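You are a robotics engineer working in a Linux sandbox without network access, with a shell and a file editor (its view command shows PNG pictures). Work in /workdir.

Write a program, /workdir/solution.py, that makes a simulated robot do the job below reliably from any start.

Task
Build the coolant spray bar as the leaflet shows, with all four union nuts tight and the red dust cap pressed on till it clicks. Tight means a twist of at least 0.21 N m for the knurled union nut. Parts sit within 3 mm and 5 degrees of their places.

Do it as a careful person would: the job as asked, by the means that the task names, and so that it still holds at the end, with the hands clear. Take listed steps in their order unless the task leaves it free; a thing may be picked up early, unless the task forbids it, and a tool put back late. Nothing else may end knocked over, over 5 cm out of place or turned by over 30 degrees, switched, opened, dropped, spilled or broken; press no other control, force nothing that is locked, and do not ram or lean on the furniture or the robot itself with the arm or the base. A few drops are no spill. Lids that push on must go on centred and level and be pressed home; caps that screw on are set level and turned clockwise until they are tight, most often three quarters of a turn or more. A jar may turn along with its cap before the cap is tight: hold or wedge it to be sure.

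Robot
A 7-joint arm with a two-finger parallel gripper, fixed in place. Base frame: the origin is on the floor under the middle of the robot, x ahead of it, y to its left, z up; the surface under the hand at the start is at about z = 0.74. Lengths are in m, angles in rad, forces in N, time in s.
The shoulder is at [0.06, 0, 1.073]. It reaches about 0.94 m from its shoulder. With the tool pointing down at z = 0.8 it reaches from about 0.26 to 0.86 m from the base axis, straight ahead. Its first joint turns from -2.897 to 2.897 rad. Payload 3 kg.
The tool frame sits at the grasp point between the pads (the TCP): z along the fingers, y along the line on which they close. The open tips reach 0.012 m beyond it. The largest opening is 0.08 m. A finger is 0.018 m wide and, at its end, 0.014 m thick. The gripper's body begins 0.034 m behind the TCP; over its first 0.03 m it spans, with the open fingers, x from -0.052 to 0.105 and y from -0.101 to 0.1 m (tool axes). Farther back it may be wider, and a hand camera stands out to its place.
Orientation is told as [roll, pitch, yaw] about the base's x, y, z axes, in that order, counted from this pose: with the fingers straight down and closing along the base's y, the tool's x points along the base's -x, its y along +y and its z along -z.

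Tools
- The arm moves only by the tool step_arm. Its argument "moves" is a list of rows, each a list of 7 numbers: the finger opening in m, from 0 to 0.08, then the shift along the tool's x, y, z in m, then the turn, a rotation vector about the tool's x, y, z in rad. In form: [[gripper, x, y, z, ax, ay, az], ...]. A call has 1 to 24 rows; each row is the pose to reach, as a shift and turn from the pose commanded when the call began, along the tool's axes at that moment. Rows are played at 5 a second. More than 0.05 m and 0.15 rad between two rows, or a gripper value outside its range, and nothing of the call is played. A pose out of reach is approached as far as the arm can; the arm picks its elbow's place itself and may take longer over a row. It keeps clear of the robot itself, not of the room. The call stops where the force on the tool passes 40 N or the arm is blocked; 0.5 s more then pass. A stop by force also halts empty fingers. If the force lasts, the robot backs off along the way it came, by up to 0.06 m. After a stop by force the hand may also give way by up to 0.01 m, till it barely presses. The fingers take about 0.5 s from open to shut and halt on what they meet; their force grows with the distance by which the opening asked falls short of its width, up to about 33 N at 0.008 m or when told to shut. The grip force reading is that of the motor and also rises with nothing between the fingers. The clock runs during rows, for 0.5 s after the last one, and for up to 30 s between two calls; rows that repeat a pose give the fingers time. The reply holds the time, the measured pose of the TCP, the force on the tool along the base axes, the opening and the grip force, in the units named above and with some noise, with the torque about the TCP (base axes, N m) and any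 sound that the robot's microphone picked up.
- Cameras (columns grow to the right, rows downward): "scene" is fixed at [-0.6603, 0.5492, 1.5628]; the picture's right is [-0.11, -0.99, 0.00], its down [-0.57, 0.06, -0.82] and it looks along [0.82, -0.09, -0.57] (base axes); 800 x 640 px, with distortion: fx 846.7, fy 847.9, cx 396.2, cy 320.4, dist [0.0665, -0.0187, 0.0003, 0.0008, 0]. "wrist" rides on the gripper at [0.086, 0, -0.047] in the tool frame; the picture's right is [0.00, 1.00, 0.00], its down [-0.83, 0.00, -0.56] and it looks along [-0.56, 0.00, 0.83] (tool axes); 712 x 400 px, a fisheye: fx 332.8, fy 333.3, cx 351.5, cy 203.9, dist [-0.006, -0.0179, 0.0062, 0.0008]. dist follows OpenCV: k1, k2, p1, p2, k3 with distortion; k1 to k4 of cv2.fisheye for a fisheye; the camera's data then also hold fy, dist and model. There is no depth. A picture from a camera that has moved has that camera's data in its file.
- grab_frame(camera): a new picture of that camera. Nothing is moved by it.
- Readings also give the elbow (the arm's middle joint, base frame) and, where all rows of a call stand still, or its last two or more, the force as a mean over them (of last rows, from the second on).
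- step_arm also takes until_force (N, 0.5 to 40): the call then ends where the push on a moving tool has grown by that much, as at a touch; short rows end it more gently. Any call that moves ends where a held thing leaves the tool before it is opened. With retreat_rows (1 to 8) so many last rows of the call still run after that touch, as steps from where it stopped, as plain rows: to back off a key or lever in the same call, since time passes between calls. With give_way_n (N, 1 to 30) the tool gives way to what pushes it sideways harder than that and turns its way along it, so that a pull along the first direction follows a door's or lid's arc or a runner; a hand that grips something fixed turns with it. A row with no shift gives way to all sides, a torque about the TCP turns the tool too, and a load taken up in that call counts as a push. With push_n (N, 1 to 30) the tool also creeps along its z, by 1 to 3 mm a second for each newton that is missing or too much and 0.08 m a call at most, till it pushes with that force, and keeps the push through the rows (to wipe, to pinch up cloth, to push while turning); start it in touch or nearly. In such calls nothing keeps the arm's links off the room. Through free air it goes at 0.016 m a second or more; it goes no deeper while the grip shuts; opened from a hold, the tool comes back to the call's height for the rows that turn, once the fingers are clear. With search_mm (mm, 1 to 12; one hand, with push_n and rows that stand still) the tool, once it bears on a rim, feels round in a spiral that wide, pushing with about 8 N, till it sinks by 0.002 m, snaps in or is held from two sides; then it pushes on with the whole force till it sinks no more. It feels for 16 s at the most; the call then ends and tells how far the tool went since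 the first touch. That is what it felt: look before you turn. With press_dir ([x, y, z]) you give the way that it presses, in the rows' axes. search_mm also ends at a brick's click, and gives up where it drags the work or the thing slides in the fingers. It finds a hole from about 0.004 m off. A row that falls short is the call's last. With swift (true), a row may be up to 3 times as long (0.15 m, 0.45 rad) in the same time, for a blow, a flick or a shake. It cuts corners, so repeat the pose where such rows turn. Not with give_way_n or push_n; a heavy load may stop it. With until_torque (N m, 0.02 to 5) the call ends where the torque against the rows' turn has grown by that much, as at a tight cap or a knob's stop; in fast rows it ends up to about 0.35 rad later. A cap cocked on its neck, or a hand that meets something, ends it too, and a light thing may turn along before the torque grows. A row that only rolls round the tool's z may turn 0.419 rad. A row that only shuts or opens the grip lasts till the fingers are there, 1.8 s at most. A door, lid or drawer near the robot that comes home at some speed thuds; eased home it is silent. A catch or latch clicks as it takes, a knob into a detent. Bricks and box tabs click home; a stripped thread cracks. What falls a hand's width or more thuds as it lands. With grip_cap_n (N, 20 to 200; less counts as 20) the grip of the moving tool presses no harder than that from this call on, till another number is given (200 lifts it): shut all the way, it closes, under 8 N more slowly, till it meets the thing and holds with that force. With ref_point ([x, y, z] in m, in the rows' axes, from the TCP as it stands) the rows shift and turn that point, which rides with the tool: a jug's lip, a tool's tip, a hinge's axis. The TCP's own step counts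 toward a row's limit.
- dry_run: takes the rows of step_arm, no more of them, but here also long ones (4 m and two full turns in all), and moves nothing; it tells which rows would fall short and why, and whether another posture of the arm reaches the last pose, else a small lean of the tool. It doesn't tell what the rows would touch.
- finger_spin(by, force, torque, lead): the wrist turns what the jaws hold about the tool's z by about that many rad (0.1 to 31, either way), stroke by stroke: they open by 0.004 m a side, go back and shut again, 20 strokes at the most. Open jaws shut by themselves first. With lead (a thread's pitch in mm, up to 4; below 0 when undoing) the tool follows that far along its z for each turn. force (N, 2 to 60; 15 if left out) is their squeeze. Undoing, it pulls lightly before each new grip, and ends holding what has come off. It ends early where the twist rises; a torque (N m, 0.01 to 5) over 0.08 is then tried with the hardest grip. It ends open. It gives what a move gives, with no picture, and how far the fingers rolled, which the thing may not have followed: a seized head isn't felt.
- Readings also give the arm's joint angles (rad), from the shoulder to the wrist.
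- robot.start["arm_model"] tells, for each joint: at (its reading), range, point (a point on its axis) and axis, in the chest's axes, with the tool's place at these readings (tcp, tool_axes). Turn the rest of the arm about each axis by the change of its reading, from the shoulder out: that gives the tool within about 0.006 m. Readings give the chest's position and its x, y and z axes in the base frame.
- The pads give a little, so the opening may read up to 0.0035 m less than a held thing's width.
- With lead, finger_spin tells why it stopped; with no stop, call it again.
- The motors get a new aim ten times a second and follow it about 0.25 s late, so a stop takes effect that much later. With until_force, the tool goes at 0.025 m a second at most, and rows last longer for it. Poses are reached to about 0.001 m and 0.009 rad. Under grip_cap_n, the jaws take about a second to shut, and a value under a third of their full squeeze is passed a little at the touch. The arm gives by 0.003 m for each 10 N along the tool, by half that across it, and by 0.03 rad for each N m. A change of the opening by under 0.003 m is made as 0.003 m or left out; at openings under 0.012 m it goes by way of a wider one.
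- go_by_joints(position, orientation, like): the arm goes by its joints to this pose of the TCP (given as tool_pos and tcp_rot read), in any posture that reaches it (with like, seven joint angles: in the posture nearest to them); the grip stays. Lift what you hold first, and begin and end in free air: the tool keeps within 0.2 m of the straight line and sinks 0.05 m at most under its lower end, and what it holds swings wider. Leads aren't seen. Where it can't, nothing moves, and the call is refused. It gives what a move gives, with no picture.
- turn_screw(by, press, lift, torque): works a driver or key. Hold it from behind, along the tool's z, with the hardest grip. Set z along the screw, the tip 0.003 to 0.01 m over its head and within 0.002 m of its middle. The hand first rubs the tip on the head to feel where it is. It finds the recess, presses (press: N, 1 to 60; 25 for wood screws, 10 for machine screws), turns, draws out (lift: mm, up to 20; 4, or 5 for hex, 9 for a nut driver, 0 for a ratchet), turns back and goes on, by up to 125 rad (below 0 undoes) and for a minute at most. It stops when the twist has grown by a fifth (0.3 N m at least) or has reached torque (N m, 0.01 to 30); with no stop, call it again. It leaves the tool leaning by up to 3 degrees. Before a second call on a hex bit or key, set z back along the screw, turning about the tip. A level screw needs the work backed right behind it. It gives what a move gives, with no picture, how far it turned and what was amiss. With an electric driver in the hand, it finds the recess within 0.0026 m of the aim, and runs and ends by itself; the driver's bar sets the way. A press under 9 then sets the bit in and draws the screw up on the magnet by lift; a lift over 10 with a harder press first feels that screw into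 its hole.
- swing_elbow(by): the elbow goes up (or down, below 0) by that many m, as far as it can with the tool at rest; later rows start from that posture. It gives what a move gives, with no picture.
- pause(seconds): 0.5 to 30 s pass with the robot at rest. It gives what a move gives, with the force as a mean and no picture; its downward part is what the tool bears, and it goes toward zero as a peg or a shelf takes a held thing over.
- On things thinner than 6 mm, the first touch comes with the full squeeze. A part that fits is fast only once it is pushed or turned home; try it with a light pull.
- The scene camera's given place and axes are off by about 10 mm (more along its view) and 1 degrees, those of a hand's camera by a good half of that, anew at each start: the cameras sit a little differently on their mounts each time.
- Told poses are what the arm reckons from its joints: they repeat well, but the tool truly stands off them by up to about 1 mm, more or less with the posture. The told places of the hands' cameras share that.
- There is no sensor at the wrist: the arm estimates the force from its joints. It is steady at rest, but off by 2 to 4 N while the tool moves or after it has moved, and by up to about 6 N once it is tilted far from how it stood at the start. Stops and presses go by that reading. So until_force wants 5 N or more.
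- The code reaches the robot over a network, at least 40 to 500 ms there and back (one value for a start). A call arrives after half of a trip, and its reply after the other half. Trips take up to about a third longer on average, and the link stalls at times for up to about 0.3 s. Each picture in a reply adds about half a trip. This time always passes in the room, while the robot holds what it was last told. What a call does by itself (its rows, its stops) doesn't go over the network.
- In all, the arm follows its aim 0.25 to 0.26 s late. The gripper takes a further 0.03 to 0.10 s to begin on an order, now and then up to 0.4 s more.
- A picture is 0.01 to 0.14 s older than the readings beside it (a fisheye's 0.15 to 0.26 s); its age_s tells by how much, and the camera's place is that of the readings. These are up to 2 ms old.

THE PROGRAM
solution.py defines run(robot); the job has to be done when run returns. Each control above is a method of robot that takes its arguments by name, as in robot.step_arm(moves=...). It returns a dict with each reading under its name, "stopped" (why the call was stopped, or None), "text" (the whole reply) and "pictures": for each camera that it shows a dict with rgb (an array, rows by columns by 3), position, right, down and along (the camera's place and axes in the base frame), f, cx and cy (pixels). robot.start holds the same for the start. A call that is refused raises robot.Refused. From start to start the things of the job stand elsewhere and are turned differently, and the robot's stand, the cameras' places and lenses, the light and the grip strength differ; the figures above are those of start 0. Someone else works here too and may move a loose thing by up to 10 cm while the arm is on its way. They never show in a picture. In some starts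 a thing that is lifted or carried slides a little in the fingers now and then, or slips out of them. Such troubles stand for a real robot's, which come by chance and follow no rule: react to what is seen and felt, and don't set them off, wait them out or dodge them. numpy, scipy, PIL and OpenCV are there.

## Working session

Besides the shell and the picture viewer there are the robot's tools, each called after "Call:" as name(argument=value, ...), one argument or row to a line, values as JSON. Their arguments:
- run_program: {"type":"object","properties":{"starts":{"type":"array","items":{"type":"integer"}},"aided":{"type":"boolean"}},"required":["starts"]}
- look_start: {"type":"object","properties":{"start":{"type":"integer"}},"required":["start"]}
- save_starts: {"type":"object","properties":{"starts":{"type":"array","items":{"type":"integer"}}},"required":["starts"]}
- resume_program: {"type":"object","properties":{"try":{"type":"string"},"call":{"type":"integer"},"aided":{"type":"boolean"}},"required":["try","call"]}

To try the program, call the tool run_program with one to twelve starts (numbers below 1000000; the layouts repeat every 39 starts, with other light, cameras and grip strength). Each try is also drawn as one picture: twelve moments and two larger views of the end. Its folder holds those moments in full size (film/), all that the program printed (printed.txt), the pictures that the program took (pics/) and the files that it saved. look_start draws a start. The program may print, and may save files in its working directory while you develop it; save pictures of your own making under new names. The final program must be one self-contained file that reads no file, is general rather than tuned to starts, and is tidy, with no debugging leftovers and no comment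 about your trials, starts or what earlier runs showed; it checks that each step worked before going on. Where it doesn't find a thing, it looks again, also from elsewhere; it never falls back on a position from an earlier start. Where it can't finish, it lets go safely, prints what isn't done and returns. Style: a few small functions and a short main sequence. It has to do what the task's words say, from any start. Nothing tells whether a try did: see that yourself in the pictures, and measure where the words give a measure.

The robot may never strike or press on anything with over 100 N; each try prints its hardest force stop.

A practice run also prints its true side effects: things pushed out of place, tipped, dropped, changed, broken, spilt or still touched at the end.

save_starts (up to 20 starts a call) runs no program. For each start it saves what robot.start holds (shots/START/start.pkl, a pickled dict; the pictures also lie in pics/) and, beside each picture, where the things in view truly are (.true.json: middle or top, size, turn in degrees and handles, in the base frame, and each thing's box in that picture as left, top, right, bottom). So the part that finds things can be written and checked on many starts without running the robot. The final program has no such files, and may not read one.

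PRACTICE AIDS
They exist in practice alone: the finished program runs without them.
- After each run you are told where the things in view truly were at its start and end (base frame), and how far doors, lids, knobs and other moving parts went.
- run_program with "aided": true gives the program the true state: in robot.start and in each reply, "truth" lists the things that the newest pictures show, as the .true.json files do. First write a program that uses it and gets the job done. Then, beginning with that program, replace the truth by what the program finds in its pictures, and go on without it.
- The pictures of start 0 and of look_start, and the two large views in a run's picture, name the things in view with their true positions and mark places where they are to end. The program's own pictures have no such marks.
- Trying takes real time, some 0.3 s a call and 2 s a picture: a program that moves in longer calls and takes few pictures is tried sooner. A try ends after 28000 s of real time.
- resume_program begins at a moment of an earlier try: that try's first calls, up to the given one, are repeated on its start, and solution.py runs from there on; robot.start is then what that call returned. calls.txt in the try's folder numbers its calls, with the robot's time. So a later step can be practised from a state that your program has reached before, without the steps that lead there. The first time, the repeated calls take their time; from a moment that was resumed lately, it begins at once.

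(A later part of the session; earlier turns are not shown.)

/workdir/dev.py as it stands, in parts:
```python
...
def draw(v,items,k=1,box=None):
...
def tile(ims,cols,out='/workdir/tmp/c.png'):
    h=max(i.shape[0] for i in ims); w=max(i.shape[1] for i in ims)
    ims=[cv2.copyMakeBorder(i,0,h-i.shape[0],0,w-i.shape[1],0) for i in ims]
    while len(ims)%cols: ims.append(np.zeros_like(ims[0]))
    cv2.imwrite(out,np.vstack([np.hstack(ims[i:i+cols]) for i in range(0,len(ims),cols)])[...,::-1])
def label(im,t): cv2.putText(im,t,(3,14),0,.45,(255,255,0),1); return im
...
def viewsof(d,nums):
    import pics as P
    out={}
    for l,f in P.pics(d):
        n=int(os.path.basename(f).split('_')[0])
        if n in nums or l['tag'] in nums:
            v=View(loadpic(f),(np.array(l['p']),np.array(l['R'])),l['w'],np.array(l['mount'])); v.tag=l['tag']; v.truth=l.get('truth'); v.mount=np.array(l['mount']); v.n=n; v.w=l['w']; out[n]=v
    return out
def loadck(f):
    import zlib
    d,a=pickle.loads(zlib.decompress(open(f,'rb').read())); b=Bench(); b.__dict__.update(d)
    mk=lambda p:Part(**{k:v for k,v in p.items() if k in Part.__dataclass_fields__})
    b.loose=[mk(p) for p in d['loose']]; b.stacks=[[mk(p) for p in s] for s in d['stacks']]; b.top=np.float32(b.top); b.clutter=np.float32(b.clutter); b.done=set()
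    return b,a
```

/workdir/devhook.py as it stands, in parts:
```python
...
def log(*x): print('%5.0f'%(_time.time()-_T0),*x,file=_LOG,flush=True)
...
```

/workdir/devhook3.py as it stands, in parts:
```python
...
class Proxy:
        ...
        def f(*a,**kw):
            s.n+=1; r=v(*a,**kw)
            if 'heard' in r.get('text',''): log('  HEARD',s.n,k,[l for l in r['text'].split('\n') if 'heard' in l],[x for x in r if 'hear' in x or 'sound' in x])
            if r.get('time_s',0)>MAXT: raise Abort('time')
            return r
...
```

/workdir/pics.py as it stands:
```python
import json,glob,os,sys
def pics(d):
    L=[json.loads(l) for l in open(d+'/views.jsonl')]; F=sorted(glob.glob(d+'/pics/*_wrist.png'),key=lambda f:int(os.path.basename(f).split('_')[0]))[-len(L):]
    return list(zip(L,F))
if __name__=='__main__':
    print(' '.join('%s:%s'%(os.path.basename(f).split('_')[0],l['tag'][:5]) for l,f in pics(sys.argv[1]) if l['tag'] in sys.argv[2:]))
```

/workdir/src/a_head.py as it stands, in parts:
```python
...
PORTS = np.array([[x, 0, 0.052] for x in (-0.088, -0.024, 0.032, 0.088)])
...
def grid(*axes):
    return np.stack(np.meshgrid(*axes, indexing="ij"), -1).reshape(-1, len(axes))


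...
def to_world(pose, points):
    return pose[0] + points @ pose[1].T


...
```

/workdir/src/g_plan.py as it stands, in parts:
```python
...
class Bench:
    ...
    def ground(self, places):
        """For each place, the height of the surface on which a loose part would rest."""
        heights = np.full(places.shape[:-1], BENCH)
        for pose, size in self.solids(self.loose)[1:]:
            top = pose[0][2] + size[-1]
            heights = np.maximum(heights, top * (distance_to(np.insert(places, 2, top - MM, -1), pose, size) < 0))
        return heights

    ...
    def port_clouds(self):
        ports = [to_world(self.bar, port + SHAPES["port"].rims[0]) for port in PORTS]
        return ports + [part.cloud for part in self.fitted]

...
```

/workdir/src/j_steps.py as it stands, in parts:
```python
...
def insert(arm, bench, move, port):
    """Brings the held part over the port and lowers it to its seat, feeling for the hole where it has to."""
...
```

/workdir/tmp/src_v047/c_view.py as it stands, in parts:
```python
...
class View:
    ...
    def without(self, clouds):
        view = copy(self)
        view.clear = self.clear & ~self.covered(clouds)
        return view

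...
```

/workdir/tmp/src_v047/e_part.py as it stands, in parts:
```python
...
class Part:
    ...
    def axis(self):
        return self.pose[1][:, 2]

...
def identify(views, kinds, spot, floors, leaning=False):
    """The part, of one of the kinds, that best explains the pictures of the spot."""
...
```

Call:
run_program(
  starts=[67,68,69,70,71,73,74,76,77,55,65,58],
  aided=true,
)

```text
start 67: the program ran to its end; ended at 3274 s after 1742 calls; force stops 0; side effects: none; picture: runs/048_start67/film.png
truly, at the start (base frame, m): spray bar body middle [0.283, 0.564, 0.766], turned -157.0 degrees; white check valve middle [0.016, 0.585, 0.751], turned -65.0 degrees; steel hose tail middle [0.081, 0.76, 0.776], turned 130.0 degrees; blue strainer middle [0.133, 0.55, 0.748], turned 92.0 degrees; brass spray jet middle [0.165, 0.575, 0.747], turned 27.0 degrees; blue strainer middle [-0.021, 0.634, 0.751], turned -18.0 degrees; brass spray jet middle [0.166, 0.675, 0.767], turned -84.0 degrees; blue strainer middle [0.065, 0.533, 0.751], turned 107.0 degrees; brass spray jet middle [0.039, 0.803, 0.767], turned -91.0 degrees; knurled union nut middle [0.368, 0.343, 0.769], turned -179.0 degrees; knurled union nut middle [0.531, 0.195, 0.769], turned -140.0 degrees; knurled union nut middle [0.361, 0.459, 0.751], turned 166.0 degrees; knurled union nut middle [0.623, 0.314, 0.769], turned -130.0 degrees; red dust cap middle [0.413, 0.256, 0.749], turned -77.0 degrees; black parts board middle [0.078, 0.714, 0.749], turned -45.0 degrees
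truly, at the end (base frame, m): spray bar body middle [0.283, 0.564, 0.766], turned -157.0 degrees; white check valve middle [0.364, 0.598, 0.79], turned -71.0 degrees; steel hose tail middle [0.377, 0.587, 0.798], turned -92.0 degrees; blue strainer middle [0.203, 0.529, 0.79], turned -42.0 degrees; brass spray jet middle [0.165, 0.575, 0.747], turned 27.0 degrees; blue strainer middle [0.254, 0.551, 0.79], turned -18.0 degrees; brass spray jet middle [0.166, 0.675, 0.767], turned -84.0 degrees; blue strainer middle [0.305, 0.573, 0.79], turned 107.0 degrees; brass spray jet middle [0.039, 0.803, 0.767], turned -91.0 degrees; knurled union nut middle [0.361, 0.459, 0.751], turned 166.0 degrees; knurled union nut middle [0.623, 0.314, 0.769], turned -130.0 degrees; duster middle [0.781, 0.239, 0.757], its own corners [[0.876, 0.234, 0.741], [0.847, 0.314, 0.749], [0.685, 0.206, 0.741], [0.803, 0.129, 0.741]], 27% lying open
port 1: the tail is not seated
port 1: the tail is not seated
port 1: there is no tail that can be taken
port 1: there is no tail that can be taken
port 1: there is no tail that can be taken
port 1: there is no tail that can be taken
port 1: there is no tail that can be taken
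port 1: there is no tail that can be taken
not done: place the tail (port 1)
not done: place the jet (port 2)
not done: place the jet (port 3)
not done: place the jet (port 4)
not done: place the nut (port 1)
not done: place the nut (port 2)
not done: place the nut (port 3)
not done: place the nut (port 4)
not done: tighten the nut (port 1)
not done: tighten the nut (port 2)
not done: tighten the nut (port 3)
not done: tighten the nut (port 4)
not done: place the cap (port 1)
not done: press the cap (port 1)

start 68: the program ran to its end; ended at 2042 s after 1048 calls; force stops 0; side effects: none; picture: runs/048_start68/film.png
truly, at the start (base frame, m): spray bar body middle [0.557, 0.358, 0.766], turned 25.0 degrees; white check valve middle [0.31, 0.461, 0.751], turned 26.0 degrees; steel hose tail middle [0.178, 0.58, 0.761], turned -55.0 degrees; blue strainer middle [0.216, 0.531, 0.751], turned -99.0 degrees; brass spray jet middle [0.477, 0.483, 0.752], turned 124.0 degrees; blue strainer middle [0.337, 0.413, 0.751], turned -175.0 degrees; brass spray jet middle [0.279, 0.486, 0.752], turned 93.0 degrees; blue strainer middle [0.308, 0.562, 0.756], turned -67.0 degrees; brass spray jet middle [0.322, 0.661, 0.767], turned -91.0 degrees; knurled union nut middle [0.718, 0.221, 0.769], turned -108.0 degrees; knurled union nut middle [0.849, 0.226, 0.769], turned -137.0 degrees; knurled union nut middle [0.644, 0.312, 0.755], turned -123.0 degrees; knurled union nut middle [0.846, 0.107, 0.769], turned -32.0 degrees; red dust cap middle [0.888, 0.066, 0.749], turned 48.0 degrees
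truly, at the end (base frame, m): spray bar body middle [0.556, 0.359, 0.766], turned 25.0 degrees; steel hose tail middle [0.476, 0.322, 0.819], turned 0.0 degrees; brass spray jet middle [0.585, 0.373, 0.81], turned 103.0 degrees; brass spray jet middle [0.635, 0.397, 0.81], turned 148.0 degrees; brass spray jet middle [0.534, 0.349, 0.81], turned -174.0 degrees; knurled union nut middle [0.534, 0.349, 0.795], turned -133.0 degrees; knurled union nut middle [0.585, 0.373, 0.795], turned -131.0 degrees; knurled union nut middle [0.635, 0.397, 0.795], turned -172.0 degrees; knurled union nut middle [0.476, 0.322, 0.795], turned -57.0 degrees; red dust cap middle [0.476, 0.322, 0.834], turned -28.0 degrees; black parts board middle [0.361, 0.573, 0.749], turned -45.0 degrees; black parts board middle [0.773, 0.214, 0.749], turned -33.0 degrees; spray bar leaflet middle [0.828, 0.503, 0.873], turned -44.0 degrees
port 2: the arm was stopped: stopped in row 1: the held thing left the tool; the commanded pose is now the measured one

start 69: the program ran to its end; ended at 2377 s after 1195 calls; force stops 0; side effects: none; picture: runs/048_start69/film.png
truly, at the start (base frame, m): spray bar body middle [0.501, 0.396, 0.766], turned -170.0 degrees; white check valve middle [0.366, 0.443, 0.751], turned 30.0 degrees; steel hose tail middle [0.279, 0.633, 0.776], turned 130.0 degrees; blue strainer middle [0.185, 0.504, 0.751], turned 101.0 degrees; brass spray jet middle [0.102, 0.573, 0.752], turned 140.0 degrees; blue strainer middle [0.229, 0.44, 0.751], turned -103.0 degrees; brass spray jet middle [0.364, 0.548, 0.767], turned -84.0 degrees; blue strainer middle [0.223, 0.576, 0.756], turned -67.0 degrees; brass spray jet middle [0.39, 0.484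, 0.752], turned 2.0 degrees; knurled union nut middle [0.572, 0.283, 0.755], turned 23.0 degrees; knurled union nut middle [0.753, 0.196, 0.769], turned -79.0 degrees; knurled union nut middle [0.72, 0.291, 0.769], turned -98.0 degrees; knurled union nut middle [0.728, 0.119, 0.769], turned 113.0 degrees; red dust cap middle [0.782, 0.083, 0.767], turned -171.0 degrees; black parts board middle [0.694, 0.165, 0.749], turned -66.0 degrees
truly, at the end (base frame, m): spray bar body middle [0.5, 0.396, 0.766], turned -170.0 degrees; steel hose tail middle [0.587, 0.412, 0.819], turned 67.0 degrees; brass spray jet middle [0.524, 0.4, 0.81], turned 100.0 degrees; brass spray jet middle [0.414, 0.38, 0.81], turned -69.0 degrees; brass spray jet middle [0.469, 0.39, 0.81], turned -3.0 degrees; knurled union nut middle [0.413, 0.38, 0.795], turned 87.0 degrees; knurled union nut middle [0.524, 0.4, 0.795], turned -102.0 degrees; knurled union nut middle [0.587, 0.412, 0.795], turned -119.0 degrees; knurled union nut middle [0.469, 0.39, 0.795], turned 85.0 degrees; red dust cap middle [0.587, 0.412, 0.835], turned -139.0 degrees; spray bar leaflet middle [0.655, 0.63, 0.873], turned -37.0 degrees; black parts board middle [0.694, 0.165, 0.749], turned -66.0 degrees; black parts board middle [0.276, 0.587, 0.749], turned -45.0 degrees
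port 1: the arm was stopped: stopped in row 5: the held thing left the tool; the commanded pose is now the measured one
port 3: the arm was stopped: stopped in row 14: the held thing left the tool; the commanded pose is now the measured one
port 3: the strainer is not where it was
port 4: the nut does not go in

start 70: the program ran to its end; ended at 2324 s after 1241 calls; force stops 0; side effects: none; picture: runs/048_start70/film.png
truly, at the start (base frame, m): spray bar body middle [0.583, 0.297, 0.766], turned -93.0 degrees; white check valve middle [0.325, 0.429, 0.751], turned 151.0 degrees; steel hose tail middle [0.4, 0.583, 0.776], turned 130.0 degrees; blue strainer middle [0.36, 0.379, 0.751], turned -29.0 degrees; brass spray jet middle [0.226, 0.532, 0.752], turned 151.0 degrees; blue strainer middle [0.301, 0.569, 0.756], turned 88.0 degrees; brass spray jet middle [0.439, 0.356, 0.747], turned -91.0 degrees; blue strainer middle [0.343, 0.527, 0.756], turned -67.0 degrees; brass spray jet middle [0.3, 0.465, 0.752], turned 175.0 degrees; knurled union nut middle [0.688, 0.167, 0.769], turned -113.0 degrees; knurled union nut middle [0.859, 0.088, 0.769], turned 60.0 degrees; knurled union nut middle [0.81, 0.297, 0.751], turned -103.0 degrees; knurled union nut middle [0.721, 0.025, 0.751], turned -27.0 degrees; red dust cap middle [0.799, 0.099, 0.767], turned 70.0 degrees; black parts board middle [0.794, 0.146, 0.749], turned -46.0 degrees; black parts board middle [0.396, 0.537, 0.749], turned -45.0 degrees
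truly, at the end (base frame, m): spray bar body middle [0.582, 0.297, 0.766], turned -93.0 degrees; steel hose tail middle [0.587, 0.385, 0.819], turned 36.0 degrees; brass spray jet middle [0.583, 0.321, 0.81], turned -163.0 degrees; brass spray jet middle [0.577, 0.209, 0.81], turned -58.0 degrees; brass spray jet middle [0.58, 0.265, 0.81], turned -146.0 degrees; knurled union nut middle [0.577, 0.209, 0.795], turned -141.0 degrees; knurled union nut middle [0.583, 0.321, 0.795], turned 21.0 degrees; knurled union nut middle [0.58, 0.265, 0.795], turned -52.0 degrees; knurled union nut middle [0.587, 0.385, 0.795], turned -43.0 degrees; red dust cap middle [0.587, 0.385, 0.834], turned 70.0 degrees; spray bar leaflet middle [0.742, 0.628, 0.873], turned -34.0 degrees; black parts board middle [0.396, 0.537, 0.749], turned -45.0 degrees; black parts board middle [0.794, 0.146, 0.749], turned -46.0 degrees
port 1: the arm was stopped: stopped in row 14: the held thing left the tool; the commanded pose is now the measured one
port 2: the jet is not seated

start 71: the program ran to its end; ended at 2091 s after 934 calls; force stops 0; side effects: none; picture: runs/048_start71/film.png
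truly, at the start (base frame, m): spray bar body middle [0.469, 0.331, 0.766], turned -159.0 degrees; white check valve middle [0.266, 0.404, 0.751], turned 43.0 degrees; steel hose tail middle [0.122, 0.583, 0.761], turned 57.0 degrees; blue strainer middle [0.224, 0.447, 0.751], turned -14.0 degrees; brass spray jet middle [0.204, 0.499, 0.752], turned -20.0 degrees; blue strainer middle [0.313, 0.396, 0.751], turned 134.0 degrees; brass spray jet middle [0.378, 0.534, 0.767], turned -84.0 degrees; blue strainer middle [0.205, 0.71, 0.748], turned -115.0 degrees; brass spray jet middle [0.251, 0.661, 0.767], turned -91.0 degrees; knurled union nut middle [0.57, 0.141, 0.769], turned -160.0 degrees; knurled union nut middle [0.656, 0.196, 0.769], turned 135.0 degrees; knurled union nut middle [0.682, 0.371, 0.751], turned -158.0 degrees; knurled union nut middle [0.725, 0.177, 0.769], turned 97.0 degrees; red dust cap middle [0.81, 0.038, 0.748], turned 80.0 degrees
truly, at the end (base frame, m): spray bar body middle [0.468, 0.332, 0.766], turned -159.0 degrees; steel hose tail middle [0.55, 0.363, 0.819], turned -38.0 degrees; brass spray jet middle [0.438, 0.32, 0.81], turned 50.0 degrees; brass spray jet middle [0.49, 0.341, 0.81], turned -89.0 degrees; brass spray jet middle [0.386, 0.301, 0.81], turned -72.0 degrees; knurled union nut middle [0.491, 0.341, 0.795], turned 173.0 degrees; knurled union nut middle [0.438, 0.321, 0.795], turned 107.0 degrees; knurled union nut middle [0.386, 0.301, 0.795], turned 174.0 degrees; knurled union nut middle [0.55, 0.363, 0.795], turned 69.0 degrees; red dust cap middle [0.55, 0.363, 0.834], turned 167.0 degrees; spray bar leaflet middle [0.742, 0.57, 0.873], turned -48.0 degrees; black parts board middle [0.669, 0.169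, 0.749], turned -41.0 degrees; black parts board middle [0.291, 0.572, 0.749], turned -45.0 degrees

start 73: the program ran to its end; ended at 1984 s after 950 calls; force stops 0; side effects: none; picture: runs/048_start73/film.png
truly, at the start (base frame, m): spray bar body middle [0.56, 0.406, 0.766], turned 56.0 degrees; white check valve middle [0.333, 0.418, 0.751], turned 174.0 degrees; steel hose tail middle [0.364, 0.619, 0.776], turned 130.0 degrees; blue strainer middle [0.392, 0.477, 0.756], turned -110.0 degrees; brass spray jet middle [0.407, 0.576, 0.767], turned 59.0 degrees; blue strainer middle [0.257, 0.506, 0.751], turned -20.0 degrees; brass spray jet middle [0.291, 0.452, 0.752], turned 9.0 degrees; blue strainer middle [0.19, 0.557, 0.751], turned -89.0 degrees; brass spray jet middle [0.191, 0.63, 0.748], turned -179.0 degrees; knurled union nut middle [0.702, 0.256, 0.769], turned -40.0 degrees; knurled union nut middle [0.682, 0.049, 0.755], turned -49.0 degrees; knurled union nut middle [0.783, 0.327, 0.751], turned 166.0 degrees; knurled union nut middle [0.709, 0.149, 0.769], turned 97.0 degrees; red dust cap middle [0.864, 0.059, 0.749], turned -167.0 degrees; black parts board middle [0.361, 0.573, 0.749], turned -45.0 degrees
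truly, at the end (base frame, m): spray bar body middle [0.559, 0.407, 0.766], turned 56.0 degrees; steel hose tail middle [0.51, 0.334, 0.819], turned 109.0 degrees; brass spray jet middle [0.545, 0.386, 0.81], turned 39.0 degrees; brass spray jet middle [0.576, 0.433, 0.81], turned -13.0 degrees; brass spray jet middle [0.607, 0.48, 0.81], turned -108.0 degrees; knurled union nut middle [0.545, 0.387, 0.795], turned -82.0 degrees; knurled union nut middle [0.607, 0.48, 0.795], turned 12.0 degrees; knurled union nut middle [0.576, 0.433, 0.795], turned -176.0 degrees; knurled union nut middle [0.51, 0.334, 0.795], turned 68.0 degrees; red dust cap middle [0.51, 0.334, 0.834], turned 164.0 degrees; black parts board middle [0.723, 0.19, 0.749], turned -49.0 degrees; black parts board middle [0.361, 0.573, 0.749], turned -45.0 degrees; spray bar leaflet middle [0.822, 0.544, 0.873], turned -42.0 degrees

start 74: the program ran to its end; ended at 2205 s after 1081 calls; force stops 0; side effects: none; picture: runs/048_start74/film.png
truly, at the start (base frame, m): spray bar body middle [0.584, 0.344, 0.766], turned -144.0 degrees; white check valve middle [0.385, 0.484, 0.756], turned -107.0 degrees; steel hose tail middle [0.341, 0.429, 0.761], turned 99.0 degrees; blue strainer middle [0.293, 0.454, 0.751], turned 19.0 degrees; brass spray jet middle [0.357, 0.626, 0.767], turned -117.0 degrees; blue strainer middle [0.365, 0.379, 0.751], turned 58.0 degrees; brass spray jet middle [0.484, 0.499, 0.767], turned -84.0 degrees; blue strainer middle [0.232, 0.525, 0.751], turned -129.0 degrees; brass spray jet middle [0.457, 0.374, 0.747], turned -151.0 degrees; knurled union nut middle [0.716, 0.141, 0.769], turned 126.0 degrees; knurled union nut middle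 [0.87, 0.041, 0.769], turned -169.0 degrees; knurled union nut middle [0.78, 0.356, 0.755], turned -1.0 degrees; knurled union nut middle [0.807, 0.071, 0.769], turned 83.0 degrees; red dust cap middle [0.728, 0.035, 0.749], turned -26.0 degrees
truly, at the end (base frame, m): spray bar body middle [0.583, 0.345, 0.766], turned -144.0 degrees; steel hose tail middle [0.654, 0.397, 0.819], turned 169.0 degrees; brass spray jet middle [0.602, 0.359, 0.81], turned -122.0 degrees; brass spray jet middle [0.557, 0.326, 0.81], turned -90.0 degrees; brass spray jet middle [0.512, 0.294, 0.81], turned 79.0 degrees; knurled union nut middle [0.557, 0.327, 0.795], turned 117.0 degrees; knurled union nut middle [0.602, 0.359, 0.795], turned -171.0 degrees; knurled union nut middle [0.511, 0.294, 0.795], turned -26.0 degrees; knurled union nut middle [0.654, 0.397, 0.795], turned 11.0 degrees; red dust cap middle [0.654, 0.397, 0.834], turned -23.0 degrees; spray bar leaflet middle [0.814, 0.559, 0.873], turned -51.0 degrees; black parts board middle [0.81, 0.165, 0.749], turned -41.0 degrees; black parts board middle [0.396, 0.537, 0.749], turned -45.0 degrees

start 76: the program ran to its end; ended at 1914 s after 969 calls; force stops 0; side effects: none; picture: runs/048_start76/film.png
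truly, at the start (base frame, m): spray bar body middle [0.559, 0.356, 0.766], turned 78.0 degrees; white check valve middle [0.238, 0.498, 0.751], turned -65.0 degrees; steel hose tail middle [0.334, 0.442, 0.761], turned -147.0 degrees; blue strainer middle [0.35, 0.52, 0.756], turned 111.0 degrees; brass spray jet middle [0.349, 0.389, 0.752], turned 75.0 degrees; blue strainer middle [0.17, 0.57, 0.751], turned -113.0 degrees; brass spray jet middle [0.449, 0.534, 0.767], turned -84.0 degrees; blue strainer middle [0.406, 0.415, 0.751], turned 39.0 degrees; brass spray jet middle [0.25, 0.685, 0.747], turned 91.0 degrees; knurled union nut middle [0.659, 0.169, 0.769], turned 117.0 degrees; knurled union nut middle [0.712, 0.06, 0.769], turned 152.0 degrees; knurled union nut middle [0.719, 0.239, 0.769], turned -15.0 degrees; knurled union nut middle [0.816, 0.037, 0.769], turned 96.0 degrees; red dust cap middle [0.886, 0.121, 0.767], turned 32.0 degrees; black parts board middle [0.776, 0.134, 0.749], turned -44.0 degrees
truly, at the end (base frame, m): spray bar body middle [0.558, 0.357, 0.766], turned 78.0 degrees; steel hose tail middle [0.539, 0.271, 0.819], turned 103.0 degrees; brass spray jet middle [0.564, 0.388, 0.81], turned 57.0 degrees; brass spray jet middle [0.553, 0.333, 0.81], turned -82.0 degrees; brass spray jet middle [0.576, 0.442, 0.81], turned -55.0 degrees; knurled union nut middle [0.553, 0.333, 0.795], turned 111.0 degrees; knurled union nut middle [0.576, 0.443, 0.795], turned 145.0 degrees; knurled union nut middle [0.539, 0.271, 0.795], turned -37.0 degrees; knurled union nut middle [0.564, 0.388, 0.795], turned 90.0 degrees; red dust cap middle [0.539, 0.271, 0.834], turned 2.0 degrees; black parts board middle [0.776, 0.134, 0.749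], turned -44.0 degrees; spray bar leaflet middle [0.811, 0.537, 0.873], turned -60.0 degrees; black parts board middle [0.361, 0.573, 0.749], turned -45.0 degrees

start 77: the program ran to its end; ended at 2026 s after 1086 calls; force stops 0; side effects: none; picture: runs/048_start77/film.png
truly, at the start (base frame, m): spray bar body middle [0.435, 0.434, 0.766], turned 80.0 degrees; white check valve middle [0.174, 0.497, 0.751], turned -177.0 degrees; steel hose tail middle [0.247, 0.43, 0.747], turned 141.0 degrees; blue strainer middle [0.286, 0.513, 0.756], turned -110.0 degrees; brass spray jet middle [0.134, 0.533, 0.752], turned 32.0 degrees; blue strainer middle [0.124, 0.581, 0.751], turned 93.0 degrees; brass spray jet middle [0.343, 0.569, 0.767], turned -84.0 degrees; blue strainer middle [0.21, 0.465, 0.751], turned 89.0 degrees; brass spray jet middle [0.216, 0.697, 0.767], turned -91.0 degrees; knurled union nut middle [0.526, 0.216, 0.769], turned -98.0 degrees; knurled union nut middle [0.651, 0.203, 0.769], turned 17.0 degrees; knurled union nut middle [0.593, 0.359, 0.751], turned -80.0 degrees; knurled union nut middle [0.699, 0.166, 0.769], turned 117.0 degrees; red dust cap middle [0.713, 0.053, 0.749], turned 4.0 degrees; black parts board middle [0.255, 0.608, 0.749], turned -45.0 degrees
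truly, at the end (base frame, m): spray bar body middle [0.434, 0.434, 0.766], turned 80.0 degrees; steel hose tail middle [0.418, 0.348, 0.819], turned -155.0 degrees; brass spray jet middle [0.43, 0.41, 0.81], turned 26.0 degrees; brass spray jet middle [0.45, 0.52, 0.81], turned 14.0 degrees; brass spray jet middle [0.44, 0.465, 0.81], turned -70.0 degrees; knurled union nut middle [0.43, 0.41, 0.795], turned -110.0 degrees; knurled union nut middle [0.44, 0.465, 0.795], turned -9.0 degrees; knurled union nut middle [0.418, 0.347, 0.795], turned -152.0 degrees; knurled union nut middle [0.45, 0.52, 0.795], turned 90.0 degrees; red dust cap middle [0.419, 0.348, 0.835], turned 5.0 degrees; black parts board middle [0.624, 0.199, 0.749], turned -53.0 degrees; spray bar leaflet middle [0.644, 0.605, 0.873], turned -52.0 degrees; black parts board middle [0.254, 0.608, 0.749], turned -45.0 degrees
port 3: the jet is not seated
port 1: the tail does not stand upright

start 55: the program ran to its end; ended at 2421 s after 1083 calls; force stops 0; side effects: none; picture: runs/048_start55/film.png
truly, at the start (base frame, m): spray bar body middle [0.584, 0.448, 0.766], turned -122.0 degrees; white check valve middle [0.507, 0.582, 0.751], turned 97.0 degrees; steel hose tail middle [0.4, 0.725, 0.776], turned 130.0 degrees; blue strainer middle [0.356, 0.559, 0.751], turned 34.0 degrees; brass spray jet middle [0.219, 0.684, 0.752], turned 122.0 degrees; blue strainer middle [0.235, 0.642, 0.751], turned 6.0 degrees; brass spray jet middle [0.424, 0.501, 0.752], turned 8.0 degrees; blue strainer middle [0.298, 0.559, 0.751], turned -16.0 degrees; brass spray jet middle [0.357, 0.767, 0.767], turned -91.0 degrees; knurled union nut middle [0.659, 0.312,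 0.769], turned 34.0 degrees; knurled union nut middle [0.827, 0.08, 0.751], turned 44.0 degrees; knurled union nut middle [0.762, 0.429, 0.751], turned 51.0 degrees; knurled union nut middle [0.716, 0.181, 0.769], turned -144.0 degrees; red dust cap middle [0.789, 0.318, 0.767], turned -171.0 degrees; black parts board middle [0.396, 0.679, 0.749], turned -45.0 degrees
truly, at the end (base frame, m): spray bar body middle [0.584, 0.448, 0.766], turned -121.0 degrees; brass spray jet middle [0.539, 0.373, 0.81], turned -61.0 degrees; brass spray jet middle [0.596, 0.469, 0.81], turned 6.0 degrees; brass spray jet middle [0.567, 0.421, 0.81], turned -81.0 degrees; knurled union nut middle [0.597, 0.469, 0.795], turned 8.0 degrees; knurled union nut middle [0.538, 0.373, 0.795], turned 106.0 degrees; knurled union nut middle [0.568, 0.421, 0.795], turned -66.0 degrees; knurled union nut middle [0.63, 0.523, 0.795], turned -170.0 degrees; red dust cap middle [0.63, 0.523, 0.834], turned -171.0 degrees; spray bar leaflet middle [0.839, 0.64, 0.873], turned -32.0 degrees; black parts board middle [0.396, 0.679, 0.749], turned -45.0 degrees; black parts board middle [0.76, 0.251, 0.749], turned -51.0 degrees
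port 4: the jet is not seated

start 65: the program ran to its end; ended at 2380 s after 1136 calls; force stops 0; side effects: none; picture: runs/048_start65/film.png
truly, at the start (base frame, m): spray bar body middle [0.5, 0.517, 0.766], turned 50.0 degrees; white check valve middle [0.319, 0.58, 0.751], turned -13.0 degrees; steel hose tail middle [0.279, 0.627, 0.761], turned -43.0 degrees; blue strainer middle [0.363, 0.527, 0.748], turned -54.0 degrees; brass spray jet middle [0.407, 0.718, 0.767], turned 59.0 degrees; blue strainer middle [0.207, 0.708, 0.751], turned -6.0 degrees; brass spray jet middle [0.424, 0.552, 0.747], turned -132.0 degrees; blue strainer middle [0.251, 0.648, 0.748], turned 135.0 degrees; brass spray jet middle [0.258, 0.828, 0.747], turned -1.0 degrees; knurled union nut middle [0.649, 0.323, 0.769], turned -151.0 degrees; knurled union nut middle [0.686, 0.183, 0.769], turned 178.0 degrees; knurled union nut middle [0.722, 0.407, 0.769], turned -133.0 degrees; knurled union nut middle [0.82, 0.209, 0.769], turned -115.0 degrees; red dust cap middle [0.682, 0.292, 0.767], turned 177.0 degrees
truly, at the end (base frame, m): spray bar body middle [0.499, 0.519, 0.766], turned 51.0 degrees; steel hose tail middle [0.443, 0.451, 0.819], turned 9.0 degrees; brass spray jet middle [0.484, 0.501, 0.81], turned 53.0 degrees; brass spray jet middle [0.519, 0.544, 0.81], turned 27.0 degrees; brass spray jet middle [0.554, 0.587, 0.81], turned 113.0 degrees; knurled union nut middle [0.484, 0.5, 0.795], turned 167.0 degrees; knurled union nut middle [0.519, 0.544, 0.795], turned 135.0 degrees; knurled union nut middle [0.443, 0.451, 0.795], turned -159.0 degrees; knurled union nut middle [0.555, 0.587, 0.795], turned -144.0 degrees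; red dust cap middle [0.443, 0.451, 0.835], turned 177.0 degrees; black parts board middle [0.361, 0.714, 0.749], turned -45.0 degrees; black parts board middle [0.712, 0.278, 0.749], turned -61.0 degrees; spray bar leaflet middle [0.774, 0.701, 0.873], turned -62.0 degrees
port 1: the arm was stopped: stopped in row 5: the held thing left the tool; the commanded pose is now the measured one
port 3: the arm was stopped: stopped in row 10: the held thing left the tool; the commanded pose is now the measured one

start 58: the program ran to its end; ended at 2304 s after 1006 calls; force stops 0; side effects: none; picture: runs/048_start58/film.png
truly, at the start (base frame, m): spray bar body middle [0.539, 0.251, 0.766], turned -24.0 degrees; white check valve middle [0.432, 0.561, 0.751], turned -71.0 degrees; steel hose tail middle [0.595, 0.58, 0.776], turned 85.0 degrees; blue strainer middle [0.42, 0.67, 0.751], turned -26.0 degrees; brass spray jet middle [0.595, 0.52, 0.767], turned 14.0 degrees; blue strainer middle [0.535, 0.395, 0.748], turned 15.0 degrees; brass spray jet middle [0.433, 0.615, 0.752], turned -162.0 degrees; blue strainer middle [0.424, 0.51, 0.751], turned 9.0 degrees; brass spray jet middle [0.595, 0.64, 0.767], turned -136.0 degrees; knurled union nut middle [0.563, 0.047, 0.769], turned -95.0 degrees; knurled union nut middle [0.57, -0.096, 0.769], turned 99.0 degrees; knurled union nut middle [0.717, 0.11, 0.755], turned 156.0 degrees; knurled union nut middle [0.609, -0.156, 0.769], turned -180.0 degrees; red dust cap middle [0.422, -0.043, 0.749], turned -57.0 degrees
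truly, at the end (base frame, m): spray bar body middle [0.539, 0.25, 0.766], turned -24.0 degrees; steel hose tail middle [0.458, 0.287, 0.819], turned 127.0 degrees; brass spray jet middle [0.619, 0.214, 0.81], turned 8.0 degrees; brass spray jet middle [0.568, 0.237, 0.81], turned 179.0 degrees; brass spray jet middle [0.517, 0.26, 0.81], turned 129.0 degrees; knurled union nut middle [0.568, 0.237, 0.795], turned -117.0 degrees; knurled union nut middle [0.517, 0.26, 0.795], turned 76.0 degrees; knurled union nut middle [0.619, 0.214, 0.795], turned 95.0 degrees; knurled union nut middle [0.458, 0.287, 0.795], turned 159.0 degrees; red dust cap middle [0.458, 0.287, 0.835], turned -27.0 degrees; black parts board middle [0.56, 0.55, 0.749], turned -90.0 degrees; spray bar leaflet middle [0.841, 0.368, 0.873], turned -104.0 degrees; black parts board middle [0.601, -0.037, 0.749], turned -95.0 degrees
```

```bash
cd /workdir; sed -n '/CK.*tail/,$p' runs/048_start67/log.txt | grep -v "port \[\|aim\|done\|posture\|elbow\|lower" | cut -c7-190 | head -90
```

```text
CK 281 ('place', 'tail', 0)
PICK tail [81.0, 760.0, 775.5] t0 f0.75 -> port w11.0 pitch [0. 0.] t 572.3
  refit tail [80.7, 760.3, 775.5] t0 f0.76  TRUE [81.0, 760.0, 776.0] t0
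  picked [-0.4, -0.5, 27.1] 0 t589.9 [0.0805, 0.7601, 0.8005] F[-0.2, 1.1, -0.9] w0.0115 []
INSERT 589.9
  inhand [-0.5, -0.1, 26.9] -0.2 f0.31 [363.3, 599.3, 836.3]  TRUE [364.0, 599.0, 837.0] t0
IS_SEATED 605.9
  seated tail NO [0.2, -0.1, -1.8] f0.32  TRUE [327.0, 686.0, 748.0] t96
  seated tail NO [-0.1, -0.3, -1.7] f0.18  TRUE [327.0, 686.0, 748.0] t96
  seated tail NO [-0.3, 0.0, 0.6] f0.10  TRUE [327.0, 686.0, 748.0] t96
  ! place Trouble('the tail is not seated')
BACK_OFF 623.3
REVIEW 625.0
IS_SEATED 625.0
  seated tail NO [-0.1, 0.4, -2.1] f0.25  TRUE [327.0, 686.0, 748.0] t96
  seated tail NO [0.1, -0.3, -2.0] f0.29  TRUE [327.0, 686.0, 748.0] t96
  seated tail NO [-0.2, -0.0, -1.9] f0.24  TRUE [327.0, 686.0, 748.0] t96
PERCH tail [] last f0.26  TRUE [327.0, 686.0, 748.0] t96
IS_SEATED 652.7
  seated valve  [-0.1, 0.0, 0.3] f0.69  TRUE [364.0, 598.0, 790.0] t0
CK 328 ('place', 'tail', 0)
search
inspect [0.316 0.692] ['tail [324.1, 687.0, 747.7] t96 f0.33']
inspect [0.228 0.496] []
inspect [0.36 0.6 ] []
inspect [0.896 0.24 ] []
PICK tail [324.1, 687.0, 747.7] t96 f0.33 -> 0.758 w43.7 pitch [9. 9.] t 796.9
  refit tail [323.9, 687.0, 747.7] t96 f0.39  TRUE [327.0, 686.0, 748.0] t96
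  picked [-5.5, 21.3, 3.8] -171 t822.3 [0.3215, 0.6826, 0.774] F[0.5, 1.4, -0.6] w0.0422 []
PUT_DOWN 822.3
inspect [0.1163 0.6312] ['tail [117.6, 633.1, 765.7] t96 f0.51']
PICK tail [117.6, 633.1, 765.7] t96 f0.51 -> port w11.0 pitch [-20.  76.] t 847.9
  refit tail [118.0, 632.1, 765.7] t96 f0.62  TRUE [118.0, 633.0, 766.0] t96
  picked [-20.3, 0.2, 14.6] 77 t865.1 [0.1199, 0.6298, 0.7941] F[-0.3, 1.0, -0.9] w0.0109 []
INSERT 865.1
  inhand [-11.6, -0.7, 29.9] 49.7 f0.53 [356.7, 600.7, 839.9]  TRUE [363.0, 598.0, 837.0] t1
  inhand [-11.3, -0.3, 30.2] 49.7 f0.48 [364.0, 598.3, 829.0]  TRUE [371.0, 595.0, 829.0] t27
  > t892.0 [0.3831, 0.5832, 0.8051] F[-0.7, 0.9, -1.9] w0.0109 ['the tool went since the first touch: [0.0053, -0.007, -0.0224]', 'stopped in row 3: it sank and bears again, or is held
IS_SEATED 895.5
  seated tail  [0.2, -0.0, -0.1] f0.44  TRUE [377.0, 587.0, 798.0] t31
  seated tail NO [-0.1, 0.2, -0.7] f0.17  TRUE [377.0, 587.0, 798.0] t31
  seated tail NO [0.1, 0.1, 0.6] f0.11  TRUE [377.0, 587.0, 798.0] t31
  ! place Trouble('the tail is not seated')
BACK_OFF 910.0
REVIEW 911.8
IS_SEATED 911.8
  seated tail NO [0.2, -0.0, 0.2] f0.11  TRUE [377.0, 587.0, 798.0] t31
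  seated tail NO [-0.1, -0.0, 0.4] f0.08  TRUE [377.0, 587.0, 798.0] t31
  seated tail NO [-0.1, -0.0, 0.6] f0.10  TRUE [377.0, 587.0, 798.0] t31
PERCH tail [] last f0.13  TRUE [377.0, 587.0, 798.0] t31
IS_SEATED 939.1
  seated valve  [-0.1, 0.1, 0.1] f0.44  TRUE [364.0, 598.0, 790.0] t0
CK 477 ('place', 'tail', 0)
search
inspect [0.236 0.5  ] []
inspect [0.368 0.6  ] []
inspect [0.332 0.18 ] []
inspect [0.896 0.24 ] []
search
inspect [0.368 0.6  ] []
inspect [0.244 0.268] []
inspect [0.9  0.24] []
search
inspect [0.232 0.5  ] []
inspect [0.368 0.6  ] []
inspect [0.892 0.244] []
  ! place Trouble('there is no tail that can be taken')
BACK_OFF 1321.5
REVIEW 1325.6
PERCH tail [] last f0.28  TRUE [377.0, 587.0, 798.0] t31
IS_SEATED 1339.0
  seated valve  [-0.0, 0.1, 0.2] f0.35  TRUE [364.0, 598.0, 790.0] t0
  seated valve  [-0.1, 0.1, 0.0] f0.59  TRUE [364.0, 598.0, 790.0] t0
CK 696 ('place', 'tail', 0)
search
inspect [0.228 0.496] []
inspect [0.368 0.6  ] []
inspect [0.896 0.24 ] []
search
inspect [0.216 0.492] []
inspect [0.368 0.6  ] []
inspect [0.252 0.26 ] []
inspect [0.9  0.24] []
search
inspect [0.368 0.6  ] []
inspect [0.892 0.248] []
  ! place Trouble('there is no tail that can be taken')
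BACK_OFF 1725.6
REVIEW 1729.6
PERCH tail [] last f0.20  TRUE [377.0, 587.0, 798.0] t31
```

```bash
cd /workdir; python3 pics.py runs/048_start67 aim perch pick| cut -c1-700; python3 - <<'E'
import sys; sys.path.insert(0,'/workdir')
from dev import *
import pics as P
d='runs/048_start67'; L=P.pics(d); num=lambda f:int(os.path.basename(f).split('_')[0])
aims=[num(f) for l,f in L if l['tag']=='aim'][-2:]; per=[num(f) for l,f in L if l['tag']=='perch'][2:4]
V=viewsof(d,aims+per)
tile([label(draw(v,[]),str(v.n)) for v in V.values()],2)
E
```

```text
216:pick 228:aim 238:pick 249:aim 261:pick 270:aim 282:pick 305:pick 318:aim 328:pick 340:aim 367:perch 372:perch 457:pick 479:pick 491:aim 494:aim 523:perch 527:perch 747:perch 750:perch 972:perch 975:perch 1187:perch 1190:perch 1387:perch 1391:perch 1609:perch 1612:perch
```

View /workdir/tmp/c.png

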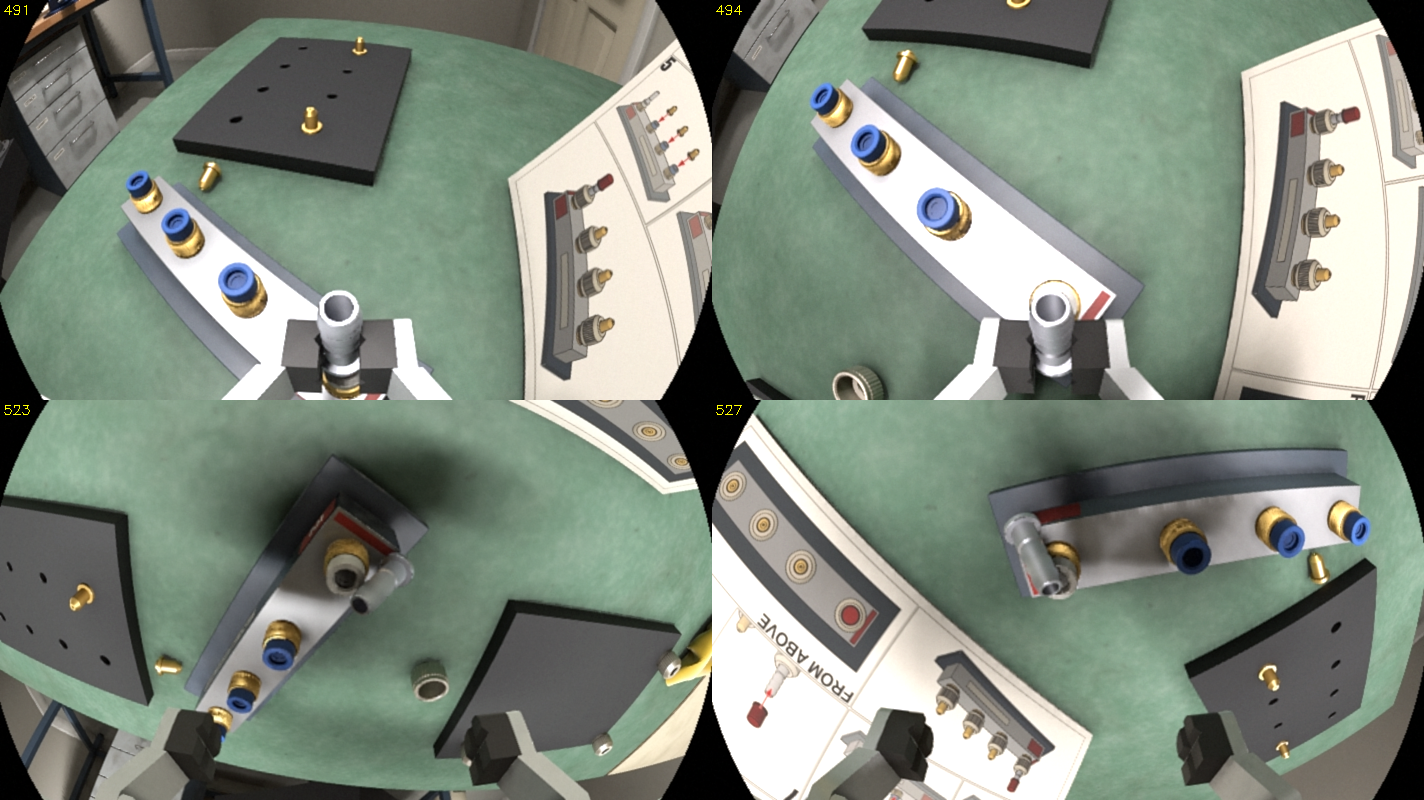

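```bash
cd /workdir; python3 - <<'E'
import glob,re
n=0
for d in sorted(glob.glob('runs/04[2578]_*')):
    lean=None
    for l in open(d+'/log.txt'):
        m=re.search(r'PICK (\w+) .* t(\d+) f',l)
        if m: kind,t0=m[1],m[2]
        m=re.search(r'picked \[.*?\] (-?\d+)',l)
        if m: lean=int(m[1]); first=True
        m=re.search(r'inhand \[.*?\] (-?[\d.]+) f([\d.]+) .*TRUE .* t(\d+)',l)
        if m and first:
            first=False; n+=1
            if abs(float(m[1])-lean)>4 or int(m[3])>4: print(d[5:],kind,'from t'+t0,'lean',lean,'->',m[1],'f',m[2],'true tilt',m[3])
print(n)
E
cat > tmp/t30.py <<'E'
import sys; sys.path.insert(0,'/workdir')
from dev import *
d='runs/048_start67'; b,a=loadck(d+'/ck_477.bin')
for nums in ([523,527],[747,750],[972,975]):
    V=[v.without(b.port_clouds()) for v in viewsof(d,nums).values()]; t0=time.time(); out=[]
    for x,y in grid(np.arange(-.024,.025,.016)+PORTS[0][0],np.arange(-.032,.033,.016)):
        spot=to_world(b.bar,np.array([x,y,0]))[:2]
        floors=np.unique(b.ground(spot+grid([-.014,.014],[-.014,.014])))
        out+=[identify(V,['tail'],spot,floors,l) for l in (False,True)]
    out.sort(key=lambda p:-p.evidence)
    print(nums,round(time.time()-t0),[((p.middle*1e3).round().tolist(),round(np.degrees(np.arccos(p.axis[2]))),round(p.fit,2),round(p.evidence)) for p in out[:5]],flush=True)
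E
OMP_NUM_THREADS=1 python3 tmp/t30.py
```

```text
042_start5 tail from t96 lean -44 -> -27.1 f 0.44 true tilt 5
045_start11 strainer from t76 lean 52 -> 51.7 f 0.71 true tilt 6
045_start14 tail from t96 lean 72 -> 58.1 f 0.55 true tilt 0
045_start14 jet from t37 lean -33 -> -19.6 f 0.52 true tilt 12
045_start16 nut from t90 lean -54 -> -47.2 f 0.47 true tilt 4
045_start36 strainer from t65 lean -37 -> -36.6 f 0.42 true tilt 18
048_start67 strainer from t76 lean -52 -> -51.9 f 0.45 true tilt 10
048_start67 tail from t96 lean 77 -> 49.7 f 0.53 true tilt 1
048_start69 nut from t90 lean 70 -> 70.1 f 0.53 true tilt 178
048_start77 tail from t96 lean 76 -> 49.8 f 0.56 true tilt 1
589
[523, 527] 21 [([386.0, 577.0, 748.0], 96, np.float64(0.31), 17), ([366.0, 612.0, 762.0], 113, np.float64(0.31), 16), ([349.0, 596.0, 792.0], 118, np.float64(0.2), 13), ([340.0, 581.0, 809.0], 56, np.float64(0.3), 13), ([382.0, 577.0, 769.0], 158, np.float64(0.31), 13)]
[747, 750] 21 [([397.0, 597.0, 767.0], 51, np.float64(0.33), 27), ([383.0, 604.0, 762.0], 14, np.float64(0.25), 26), ([356.0, 612.0, 770.0], 14, np.float64(0.29), 22), ([355.0, 614.0, 761.0], 75, np.float64(0.34), 22), ([374.0, 587.0, 765.0], 0, np.float64(0.31), 13)]
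[972, 975] 20 [([397.0, 596.0, 767.0], 50, np.float64(0.34), 28), ([343.0, 574.0, 800.0], 28, np.float64(0.33), 22), ([373.0, 587.0, 765.0], 0, np.float64(0.34), 21), ([384.0, 606.0, 762.0], 13, np.float64(0.25), 20), ([355.0, 614.0, 761.0], 76, np.float64(0.33), 19)]
```

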